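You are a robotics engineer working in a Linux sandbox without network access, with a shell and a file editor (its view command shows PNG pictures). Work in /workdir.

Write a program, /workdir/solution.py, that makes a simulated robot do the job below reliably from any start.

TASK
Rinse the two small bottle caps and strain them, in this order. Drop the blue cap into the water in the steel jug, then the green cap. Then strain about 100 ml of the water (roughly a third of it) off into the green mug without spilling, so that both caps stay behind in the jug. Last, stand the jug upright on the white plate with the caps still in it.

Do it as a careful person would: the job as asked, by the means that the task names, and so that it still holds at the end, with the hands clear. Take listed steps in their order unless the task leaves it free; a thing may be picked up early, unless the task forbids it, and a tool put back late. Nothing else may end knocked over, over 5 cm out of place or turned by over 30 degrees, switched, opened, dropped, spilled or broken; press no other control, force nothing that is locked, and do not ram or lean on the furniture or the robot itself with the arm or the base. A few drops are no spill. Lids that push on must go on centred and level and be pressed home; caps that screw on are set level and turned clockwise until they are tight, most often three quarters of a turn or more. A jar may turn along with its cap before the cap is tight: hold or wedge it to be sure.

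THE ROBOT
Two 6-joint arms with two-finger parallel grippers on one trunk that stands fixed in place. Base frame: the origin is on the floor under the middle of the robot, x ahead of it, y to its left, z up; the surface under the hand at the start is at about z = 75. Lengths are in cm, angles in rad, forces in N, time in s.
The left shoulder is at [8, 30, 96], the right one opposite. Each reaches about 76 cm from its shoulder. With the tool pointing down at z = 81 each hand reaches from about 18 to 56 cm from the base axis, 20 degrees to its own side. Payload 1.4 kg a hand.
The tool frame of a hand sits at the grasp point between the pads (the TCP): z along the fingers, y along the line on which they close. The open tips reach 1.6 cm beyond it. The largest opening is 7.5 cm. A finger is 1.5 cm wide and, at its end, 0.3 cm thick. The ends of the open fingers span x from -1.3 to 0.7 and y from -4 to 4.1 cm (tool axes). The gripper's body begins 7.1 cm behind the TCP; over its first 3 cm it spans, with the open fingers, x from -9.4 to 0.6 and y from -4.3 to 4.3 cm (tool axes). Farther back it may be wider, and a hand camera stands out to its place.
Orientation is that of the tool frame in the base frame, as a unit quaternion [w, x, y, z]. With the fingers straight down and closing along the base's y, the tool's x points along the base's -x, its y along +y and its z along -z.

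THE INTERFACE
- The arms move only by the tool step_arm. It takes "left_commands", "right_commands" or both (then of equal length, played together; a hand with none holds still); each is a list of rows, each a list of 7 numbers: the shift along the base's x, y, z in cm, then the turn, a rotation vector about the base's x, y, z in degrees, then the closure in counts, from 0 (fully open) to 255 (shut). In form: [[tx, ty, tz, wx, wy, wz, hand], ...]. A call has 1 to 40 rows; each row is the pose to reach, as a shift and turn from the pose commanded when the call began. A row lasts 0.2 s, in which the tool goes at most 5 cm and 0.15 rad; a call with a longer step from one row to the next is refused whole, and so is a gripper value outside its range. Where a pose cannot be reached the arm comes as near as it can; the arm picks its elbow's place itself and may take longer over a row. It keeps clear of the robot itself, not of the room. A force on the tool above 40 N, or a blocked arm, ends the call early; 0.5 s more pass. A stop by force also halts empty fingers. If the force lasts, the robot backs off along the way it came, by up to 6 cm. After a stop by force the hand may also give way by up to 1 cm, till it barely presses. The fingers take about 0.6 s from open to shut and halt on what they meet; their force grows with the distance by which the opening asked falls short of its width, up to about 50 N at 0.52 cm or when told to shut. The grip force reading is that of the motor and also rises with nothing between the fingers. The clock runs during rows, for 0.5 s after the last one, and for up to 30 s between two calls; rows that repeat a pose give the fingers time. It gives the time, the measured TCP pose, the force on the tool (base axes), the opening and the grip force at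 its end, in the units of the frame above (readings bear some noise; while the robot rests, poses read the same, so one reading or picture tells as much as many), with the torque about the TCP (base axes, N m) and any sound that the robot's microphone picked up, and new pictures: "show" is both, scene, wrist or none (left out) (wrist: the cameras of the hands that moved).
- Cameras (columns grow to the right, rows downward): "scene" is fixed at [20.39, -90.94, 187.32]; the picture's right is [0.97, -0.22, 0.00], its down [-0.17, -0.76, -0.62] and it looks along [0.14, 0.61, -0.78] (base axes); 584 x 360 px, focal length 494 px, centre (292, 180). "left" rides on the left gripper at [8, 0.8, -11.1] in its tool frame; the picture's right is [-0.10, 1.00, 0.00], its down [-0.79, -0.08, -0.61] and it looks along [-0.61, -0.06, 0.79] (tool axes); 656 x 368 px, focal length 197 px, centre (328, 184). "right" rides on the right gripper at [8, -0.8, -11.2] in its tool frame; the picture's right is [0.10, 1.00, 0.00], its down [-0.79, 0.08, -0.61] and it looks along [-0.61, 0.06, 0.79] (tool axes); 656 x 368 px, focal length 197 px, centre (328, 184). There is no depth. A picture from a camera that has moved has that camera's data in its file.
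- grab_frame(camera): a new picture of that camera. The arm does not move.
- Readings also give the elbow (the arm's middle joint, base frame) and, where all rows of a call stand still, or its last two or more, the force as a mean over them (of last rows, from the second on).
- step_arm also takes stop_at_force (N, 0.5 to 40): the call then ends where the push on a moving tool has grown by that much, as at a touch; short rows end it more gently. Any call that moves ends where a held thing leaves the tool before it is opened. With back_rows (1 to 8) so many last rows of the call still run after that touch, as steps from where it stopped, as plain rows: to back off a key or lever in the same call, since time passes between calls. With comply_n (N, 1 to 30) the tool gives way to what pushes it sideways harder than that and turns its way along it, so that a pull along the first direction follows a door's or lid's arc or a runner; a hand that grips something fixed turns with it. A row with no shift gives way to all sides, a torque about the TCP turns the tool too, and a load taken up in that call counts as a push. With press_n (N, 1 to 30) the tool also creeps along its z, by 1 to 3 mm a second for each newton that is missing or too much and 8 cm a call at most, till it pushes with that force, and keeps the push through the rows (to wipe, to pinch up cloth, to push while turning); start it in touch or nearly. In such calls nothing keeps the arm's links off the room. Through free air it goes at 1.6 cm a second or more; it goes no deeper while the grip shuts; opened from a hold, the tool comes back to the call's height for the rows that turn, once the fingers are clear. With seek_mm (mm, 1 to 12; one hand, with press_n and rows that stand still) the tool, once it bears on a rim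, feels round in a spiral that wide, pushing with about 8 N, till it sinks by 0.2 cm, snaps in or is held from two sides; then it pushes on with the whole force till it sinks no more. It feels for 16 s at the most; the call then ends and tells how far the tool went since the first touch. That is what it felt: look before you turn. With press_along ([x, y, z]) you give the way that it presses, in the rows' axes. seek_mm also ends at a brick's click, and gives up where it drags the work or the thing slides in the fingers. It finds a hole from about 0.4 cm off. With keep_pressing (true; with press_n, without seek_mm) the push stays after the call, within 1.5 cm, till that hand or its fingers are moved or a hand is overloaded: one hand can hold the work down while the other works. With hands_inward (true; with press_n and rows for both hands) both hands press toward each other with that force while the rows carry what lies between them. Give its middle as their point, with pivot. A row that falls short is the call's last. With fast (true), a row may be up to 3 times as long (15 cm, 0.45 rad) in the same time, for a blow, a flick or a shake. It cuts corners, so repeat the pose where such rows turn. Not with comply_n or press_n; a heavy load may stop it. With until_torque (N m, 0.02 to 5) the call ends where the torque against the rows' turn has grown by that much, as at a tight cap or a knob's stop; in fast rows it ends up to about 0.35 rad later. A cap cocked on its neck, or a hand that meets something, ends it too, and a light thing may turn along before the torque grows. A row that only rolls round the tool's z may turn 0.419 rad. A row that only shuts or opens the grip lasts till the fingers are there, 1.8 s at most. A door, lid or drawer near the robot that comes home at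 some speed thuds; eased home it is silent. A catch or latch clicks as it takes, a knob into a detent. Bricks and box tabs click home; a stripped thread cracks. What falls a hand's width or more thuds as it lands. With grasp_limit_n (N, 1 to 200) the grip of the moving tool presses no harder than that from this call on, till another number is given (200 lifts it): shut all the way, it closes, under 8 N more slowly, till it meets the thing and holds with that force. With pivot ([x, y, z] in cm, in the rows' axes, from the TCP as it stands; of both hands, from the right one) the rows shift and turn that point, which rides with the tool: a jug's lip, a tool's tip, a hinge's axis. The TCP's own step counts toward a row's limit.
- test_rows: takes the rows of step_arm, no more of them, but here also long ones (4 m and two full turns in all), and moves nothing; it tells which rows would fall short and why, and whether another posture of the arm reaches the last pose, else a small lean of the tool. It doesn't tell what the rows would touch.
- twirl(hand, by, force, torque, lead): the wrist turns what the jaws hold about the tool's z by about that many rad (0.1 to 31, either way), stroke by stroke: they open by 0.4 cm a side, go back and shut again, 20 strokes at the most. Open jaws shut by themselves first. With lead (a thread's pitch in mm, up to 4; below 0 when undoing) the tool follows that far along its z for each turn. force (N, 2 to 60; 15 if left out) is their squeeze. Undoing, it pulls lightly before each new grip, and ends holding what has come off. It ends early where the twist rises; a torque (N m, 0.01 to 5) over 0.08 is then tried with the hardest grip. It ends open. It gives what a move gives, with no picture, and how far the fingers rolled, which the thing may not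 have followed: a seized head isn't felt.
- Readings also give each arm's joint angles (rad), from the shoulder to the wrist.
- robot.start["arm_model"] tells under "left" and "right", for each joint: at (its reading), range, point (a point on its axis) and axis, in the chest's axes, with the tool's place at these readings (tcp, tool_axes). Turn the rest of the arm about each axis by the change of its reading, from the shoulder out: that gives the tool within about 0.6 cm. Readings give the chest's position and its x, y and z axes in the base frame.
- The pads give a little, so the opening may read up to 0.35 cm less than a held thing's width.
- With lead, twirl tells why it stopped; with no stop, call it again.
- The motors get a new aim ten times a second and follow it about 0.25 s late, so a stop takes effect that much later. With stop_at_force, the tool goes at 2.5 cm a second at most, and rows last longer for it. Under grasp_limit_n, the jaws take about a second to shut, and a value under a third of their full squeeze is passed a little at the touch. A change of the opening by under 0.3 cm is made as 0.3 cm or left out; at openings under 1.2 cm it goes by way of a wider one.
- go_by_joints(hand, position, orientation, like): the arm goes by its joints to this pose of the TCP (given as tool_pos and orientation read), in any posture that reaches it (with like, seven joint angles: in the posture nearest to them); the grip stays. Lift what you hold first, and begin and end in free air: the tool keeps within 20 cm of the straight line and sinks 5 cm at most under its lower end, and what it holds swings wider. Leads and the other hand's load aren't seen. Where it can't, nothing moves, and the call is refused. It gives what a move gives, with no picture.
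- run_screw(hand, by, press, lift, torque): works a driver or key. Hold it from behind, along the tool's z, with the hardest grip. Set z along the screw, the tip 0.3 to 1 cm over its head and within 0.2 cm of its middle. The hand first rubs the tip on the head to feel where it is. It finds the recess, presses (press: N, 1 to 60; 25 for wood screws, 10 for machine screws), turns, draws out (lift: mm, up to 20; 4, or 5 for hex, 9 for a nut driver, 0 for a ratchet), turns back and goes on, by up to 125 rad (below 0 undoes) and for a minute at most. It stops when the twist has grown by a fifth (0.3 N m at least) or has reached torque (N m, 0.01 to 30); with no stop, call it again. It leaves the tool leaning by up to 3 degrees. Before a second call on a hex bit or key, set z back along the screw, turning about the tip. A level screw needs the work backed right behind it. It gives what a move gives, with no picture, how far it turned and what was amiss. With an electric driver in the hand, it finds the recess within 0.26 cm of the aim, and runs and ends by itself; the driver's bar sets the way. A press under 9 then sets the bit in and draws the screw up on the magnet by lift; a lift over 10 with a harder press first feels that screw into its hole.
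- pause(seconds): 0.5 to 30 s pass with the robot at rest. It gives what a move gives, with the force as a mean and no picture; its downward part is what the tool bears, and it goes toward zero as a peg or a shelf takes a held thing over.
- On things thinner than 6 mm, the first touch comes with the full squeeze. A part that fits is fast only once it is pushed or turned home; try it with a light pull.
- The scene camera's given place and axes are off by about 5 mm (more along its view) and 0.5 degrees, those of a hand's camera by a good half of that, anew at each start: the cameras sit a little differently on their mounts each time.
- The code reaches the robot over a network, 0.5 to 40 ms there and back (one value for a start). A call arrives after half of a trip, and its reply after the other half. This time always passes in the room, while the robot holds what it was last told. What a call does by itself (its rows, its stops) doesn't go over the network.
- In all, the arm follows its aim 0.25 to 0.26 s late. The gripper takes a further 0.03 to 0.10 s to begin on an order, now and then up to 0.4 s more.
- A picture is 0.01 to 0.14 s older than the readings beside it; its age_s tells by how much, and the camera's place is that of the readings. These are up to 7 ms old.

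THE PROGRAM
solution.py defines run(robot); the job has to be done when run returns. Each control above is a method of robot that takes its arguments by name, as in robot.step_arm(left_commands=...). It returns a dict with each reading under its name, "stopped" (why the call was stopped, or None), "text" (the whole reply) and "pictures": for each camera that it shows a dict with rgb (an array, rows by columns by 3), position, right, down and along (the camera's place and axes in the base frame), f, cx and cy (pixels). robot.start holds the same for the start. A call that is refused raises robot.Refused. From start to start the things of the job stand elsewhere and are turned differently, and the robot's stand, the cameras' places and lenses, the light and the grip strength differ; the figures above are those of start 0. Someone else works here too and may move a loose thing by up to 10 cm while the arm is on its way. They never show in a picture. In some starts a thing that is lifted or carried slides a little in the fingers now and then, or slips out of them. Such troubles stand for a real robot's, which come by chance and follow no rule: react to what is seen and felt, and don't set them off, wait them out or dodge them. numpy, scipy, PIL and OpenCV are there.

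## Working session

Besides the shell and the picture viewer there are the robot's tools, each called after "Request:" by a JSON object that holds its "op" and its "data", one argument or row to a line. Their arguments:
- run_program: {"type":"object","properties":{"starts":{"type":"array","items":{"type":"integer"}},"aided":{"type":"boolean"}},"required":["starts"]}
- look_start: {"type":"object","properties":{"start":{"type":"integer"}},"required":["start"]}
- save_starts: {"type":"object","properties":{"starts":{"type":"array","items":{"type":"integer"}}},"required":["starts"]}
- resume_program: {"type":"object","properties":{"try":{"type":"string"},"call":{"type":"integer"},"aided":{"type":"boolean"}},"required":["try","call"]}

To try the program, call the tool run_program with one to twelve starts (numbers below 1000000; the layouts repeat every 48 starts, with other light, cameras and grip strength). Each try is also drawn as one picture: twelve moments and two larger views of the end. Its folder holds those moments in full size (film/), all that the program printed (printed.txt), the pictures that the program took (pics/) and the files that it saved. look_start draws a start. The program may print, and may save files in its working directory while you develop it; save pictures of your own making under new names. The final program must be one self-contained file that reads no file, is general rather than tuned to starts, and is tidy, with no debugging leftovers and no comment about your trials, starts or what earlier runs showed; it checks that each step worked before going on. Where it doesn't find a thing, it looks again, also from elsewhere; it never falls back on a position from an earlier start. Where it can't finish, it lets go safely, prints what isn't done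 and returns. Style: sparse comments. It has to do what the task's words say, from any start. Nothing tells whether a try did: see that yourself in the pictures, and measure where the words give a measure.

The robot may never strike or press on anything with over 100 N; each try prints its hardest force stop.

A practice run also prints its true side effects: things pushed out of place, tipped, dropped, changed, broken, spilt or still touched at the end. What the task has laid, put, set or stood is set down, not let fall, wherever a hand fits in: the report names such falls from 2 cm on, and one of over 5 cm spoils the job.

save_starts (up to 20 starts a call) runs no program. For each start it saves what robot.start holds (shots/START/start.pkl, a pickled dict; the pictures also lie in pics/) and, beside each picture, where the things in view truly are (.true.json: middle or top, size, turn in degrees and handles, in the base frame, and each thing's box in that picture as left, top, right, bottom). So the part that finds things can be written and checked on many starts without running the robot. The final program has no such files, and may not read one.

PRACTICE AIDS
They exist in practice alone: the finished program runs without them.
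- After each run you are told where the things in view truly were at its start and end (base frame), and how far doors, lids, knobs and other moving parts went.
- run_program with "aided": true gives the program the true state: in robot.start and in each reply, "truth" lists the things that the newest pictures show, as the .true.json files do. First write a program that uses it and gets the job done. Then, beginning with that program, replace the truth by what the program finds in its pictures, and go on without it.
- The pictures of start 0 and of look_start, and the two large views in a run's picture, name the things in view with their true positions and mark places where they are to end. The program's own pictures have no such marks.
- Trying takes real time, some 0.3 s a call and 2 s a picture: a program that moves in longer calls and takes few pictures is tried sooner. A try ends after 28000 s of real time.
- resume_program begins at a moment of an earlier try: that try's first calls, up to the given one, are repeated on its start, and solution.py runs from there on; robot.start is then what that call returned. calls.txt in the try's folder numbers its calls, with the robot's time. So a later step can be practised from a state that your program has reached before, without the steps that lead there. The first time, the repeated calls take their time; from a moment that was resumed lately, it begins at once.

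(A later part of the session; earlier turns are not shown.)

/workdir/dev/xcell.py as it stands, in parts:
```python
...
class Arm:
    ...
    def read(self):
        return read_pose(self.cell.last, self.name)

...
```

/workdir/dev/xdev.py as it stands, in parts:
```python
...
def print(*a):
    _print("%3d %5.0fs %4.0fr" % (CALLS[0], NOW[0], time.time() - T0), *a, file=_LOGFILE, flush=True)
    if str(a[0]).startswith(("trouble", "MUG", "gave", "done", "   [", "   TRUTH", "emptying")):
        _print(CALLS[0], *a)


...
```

View /workdir/runs/038_start44/film.png

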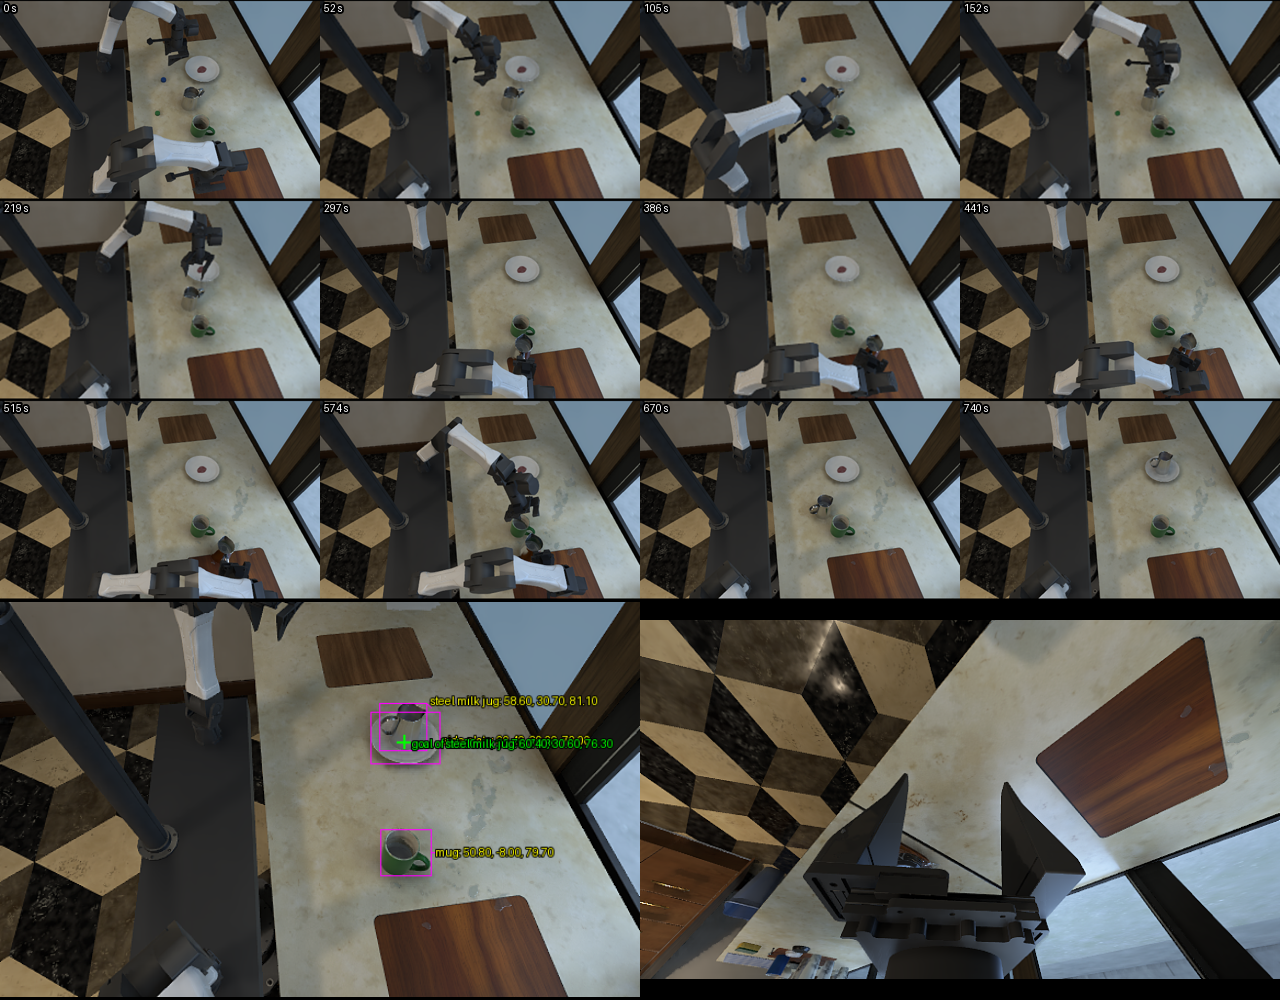

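View /workdir/dev/v.png

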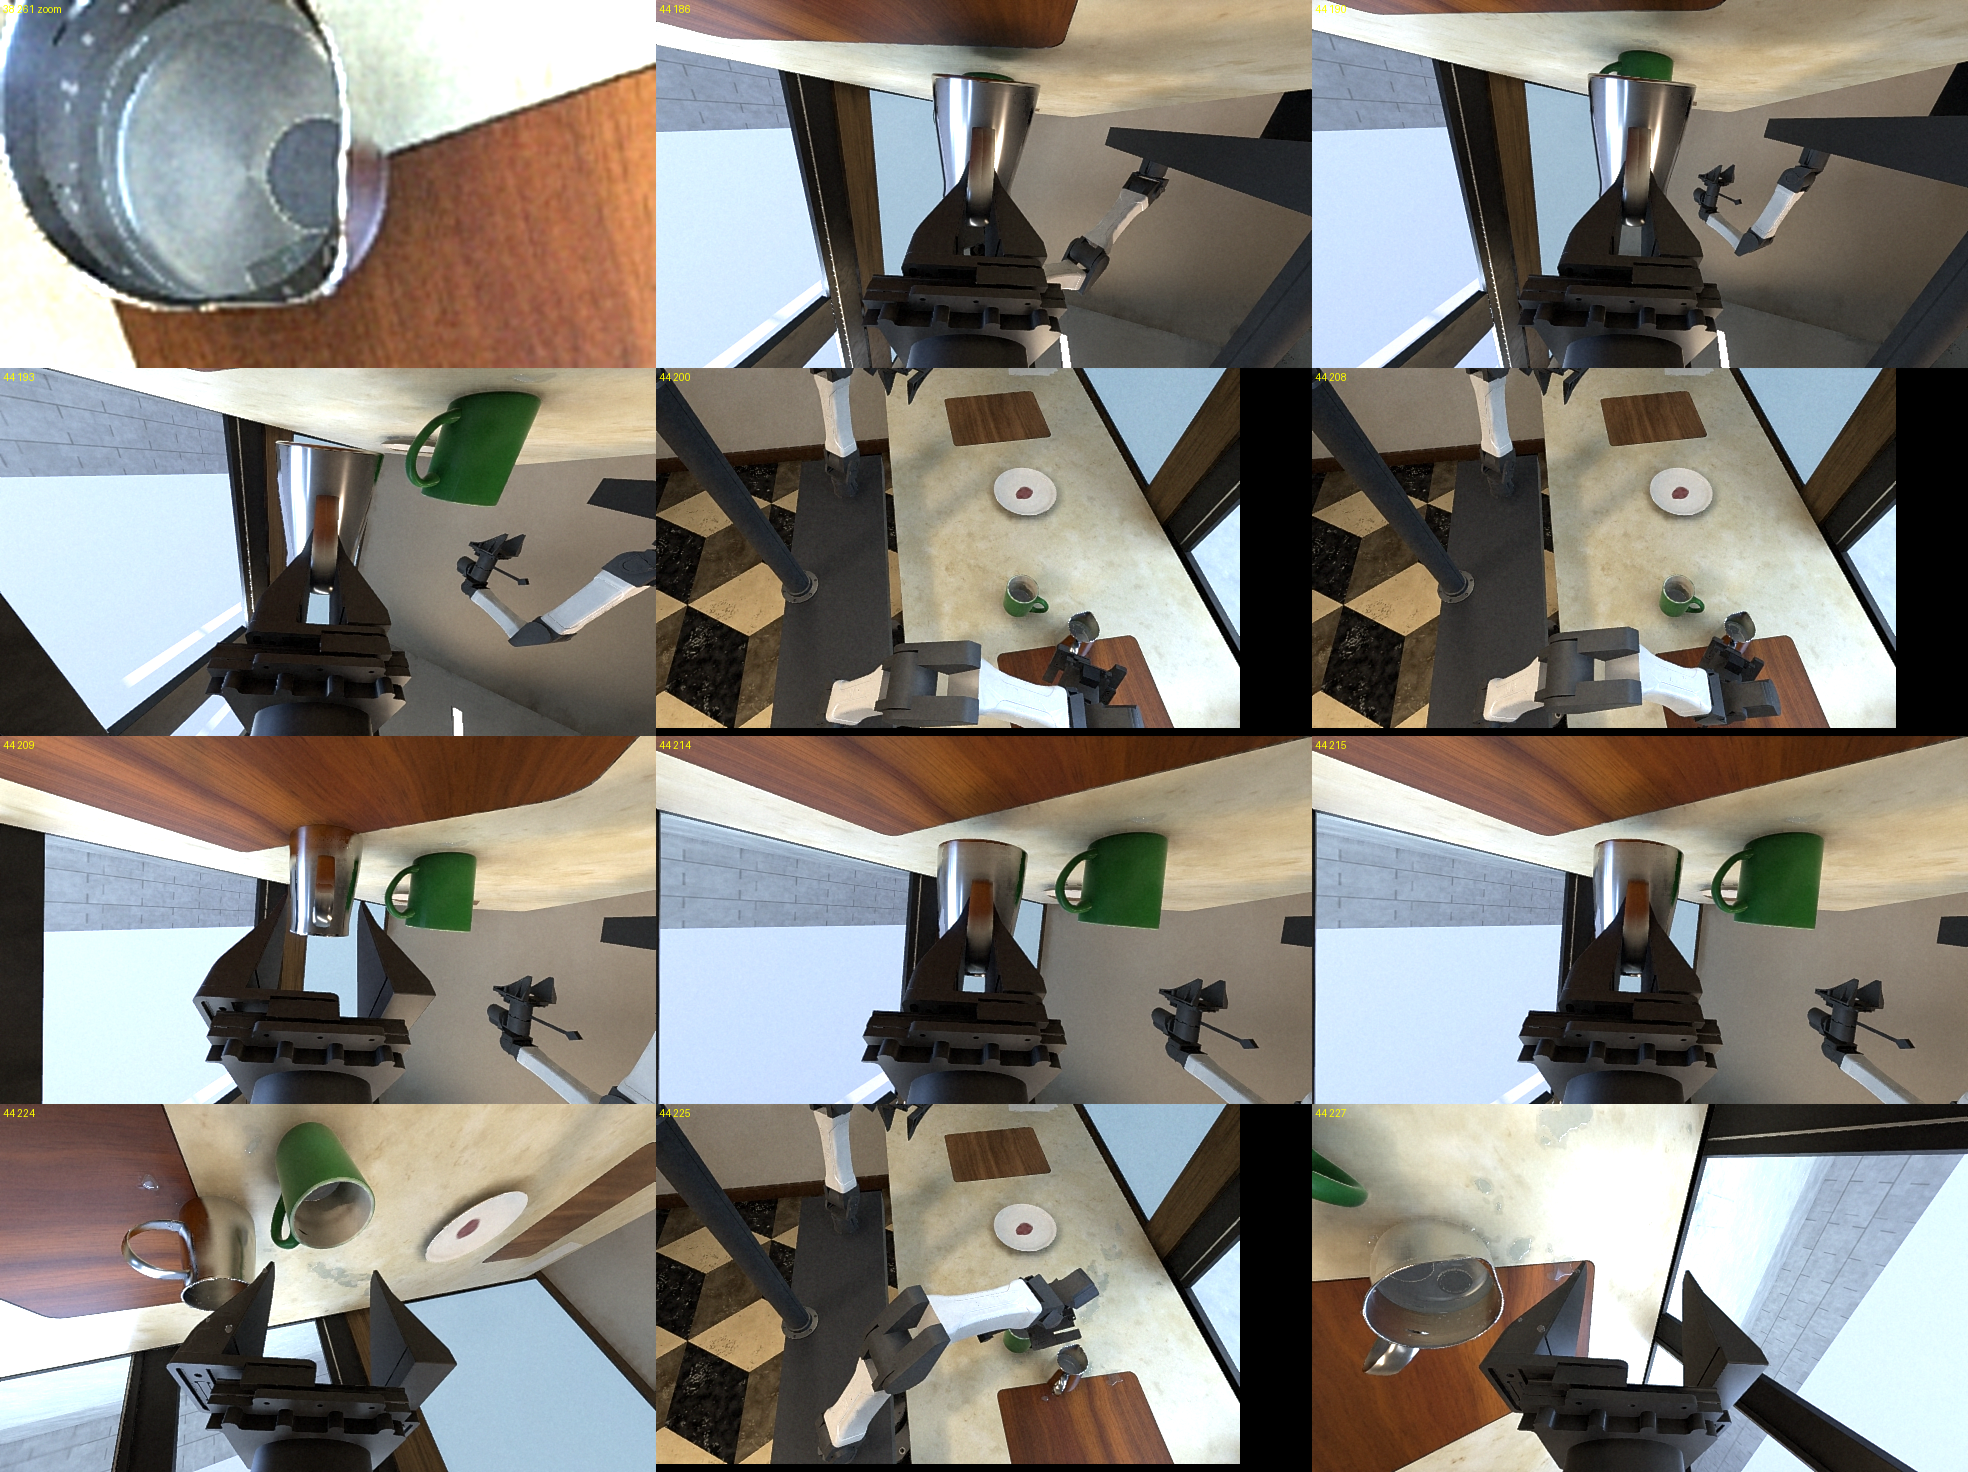

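```bash
cd /workdir; cat runs/038_start46/printed.txt; ls runs/038_start46/pics | grep png | tr '\n' ' '; echo; cmp solution.py runs/038_start46/solution.py && echo same
```

```text
trouble: the right arm cannot reach that far
about 103 ml are in the mug
done
000_left.png 000_right.png 000_scene.png 006_scene.png 007_scene.png 010_left.png 013_left.png 015_left.png 018_left.png 020_left.png 023_left.png 026_left.png 029_left.png 034_right.png 037_right.png 039_right.png 043_right.png 045_right.png 048_right.png 051_right.png 054_right.png 057_scene.png 058_scene.png 062_scene.png 063_right.png 065_right.png 070_scene.png 072_right.png 084_right.png 085_scene.png 088_scene.png 089_right.png 091_right.png 096_scene.png 098_right.png 106_right.png 109_right.png 110_scene.png 112_right.png 117_scene.png 118_right.png 123_right.png 129_right.png 130_scene.png 136_scene.png 138_right.png 143_scene.png 144_right.png 149_right.png 150_right.png 152_right.png 155_right.png 157_right.png 159_right.png 161_right.png 162_right.png 163_scene.png 165_right.png 167_right.png 168_scene.png 170_right.png 173_right.png 177_right.png 179_right.png 180_right.png 181_right.png 183_right.png 185_right.png 187_right.png 189_right.png 197_right.png 199_right.png 202_right.png 204_right.png 205_scene.png 207_right.png 212_scene.png 213_right.png 217_right.png 218_right.png 220_right.png 222_right.png 224_right.png 225_right.png 226_right.png 228_right.png 231_right.png 233_right.png 242_right.png 243_scene.png 245_right.png 249_scene.png 250_right.png 254_right.png 255_right.png 257_right.png 259_right.png 261_right.png 263_right.png 264_right.png 265_scene.png 267_right.png 270_right.png 271_scene.png 273_right.png 277_right.png 280_right.png 282_right.png 283_right.png 284_right.png 286_right.png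 289_right.png 291_right.png 293_right.png 300_right.png 303_right.png 305_right.png 306_scene.png 308_right.png 312_scene.png 313_right.png 318_right.png 319_right.png 321_right.png 323_right.png 326_right.png 327_scene.png 334_scene.png 336_left.png 338_left.png 
same
```

View /workdir/runs/038_start46/film.png

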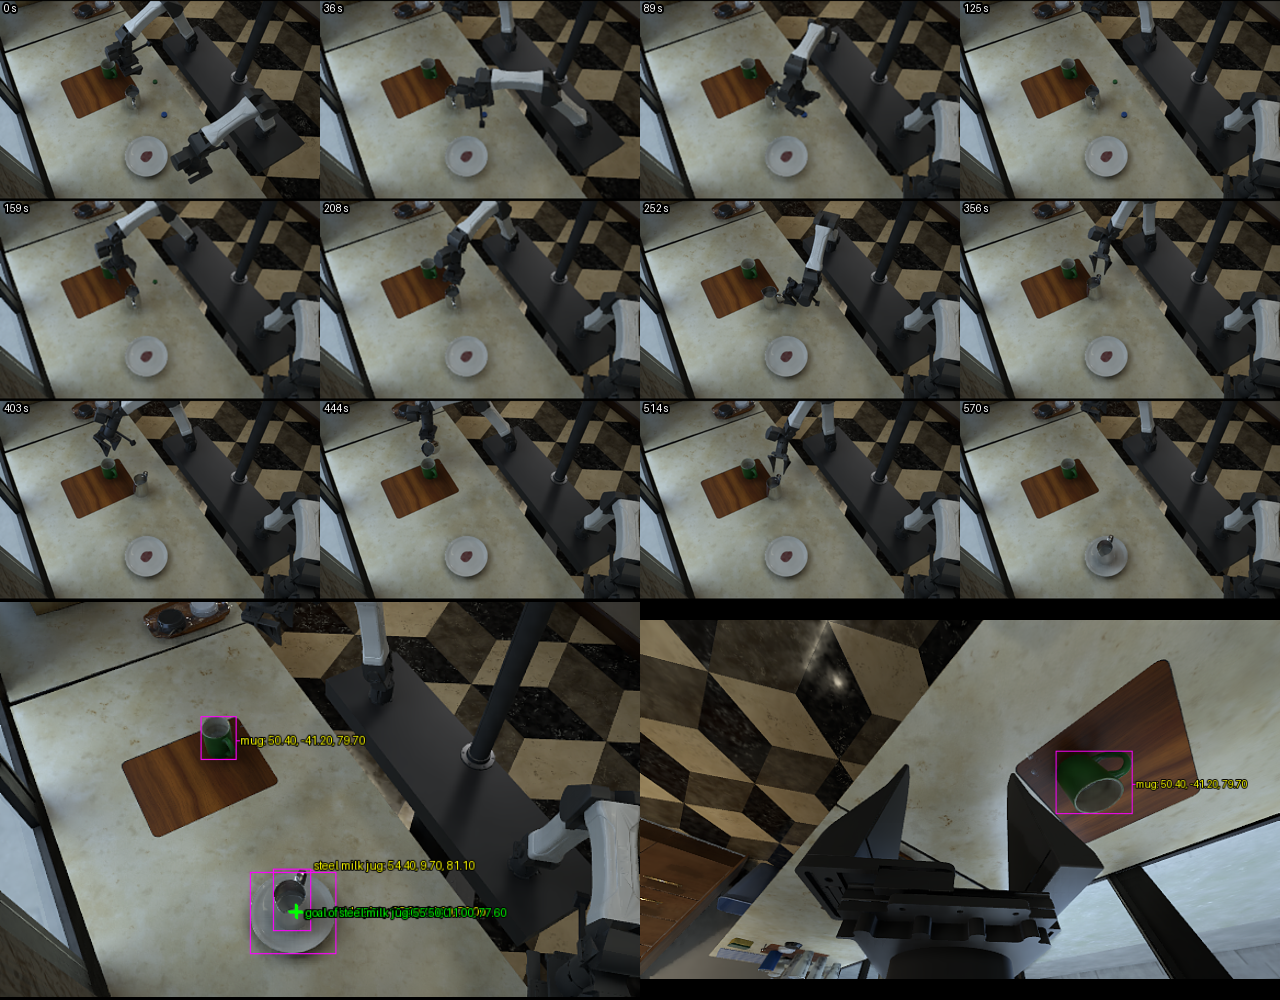

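```bash
cd /workdir && md5sum solution.py solution_038.py runs/038_*/solution.py && python dev/lint.py; python -c "import ast;ast.parse(open('solution.py').read());print('parses')"; wc -l solution.py; grep -nE "open\(|truth|pickle|imwrite|\.save\(|np\.load" solution.py | head
```

```text
e8f14fda04f7afd450d2c11b2c95f74e  solution.py
e8f14fda04f7afd450d2c11b2c95f74e  solution_038.py
e8f14fda04f7afd450d2c11b2c95f74e  runs/038_start36/solution.py
e8f14fda04f7afd450d2c11b2c95f74e  runs/038_start37/solution.py
e8f14fda04f7afd450d2c11b2c95f74e  runs/038_start38/solution.py
e8f14fda04f7afd450d2c11b2c95f74e  runs/038_start39/solution.py
e8f14fda04f7afd450d2c11b2c95f74e  runs/038_start40/solution.py
e8f14fda04f7afd450d2c11b2c95f74e  runs/038_start41/solution.py
e8f14fda04f7afd450d2c11b2c95f74e  runs/038_start42/solution.py
e8f14fda04f7afd450d2c11b2c95f74e  runs/038_start43/solution.py
e8f14fda04f7afd450d2c11b2c95f74e  runs/038_start44/solution.py
e8f14fda04f7afd450d2c11b2c95f74e  runs/038_start45/solution.py
e8f14fda04f7afd450d2c11b2c95f74e  runs/038_start46/solution.py
e8f14fda04f7afd450d2c11b2c95f74e  runs/038_start47/solution.py
unused def run
unknown self attrs set()
1897 False False
parses
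1896 solution.py
```

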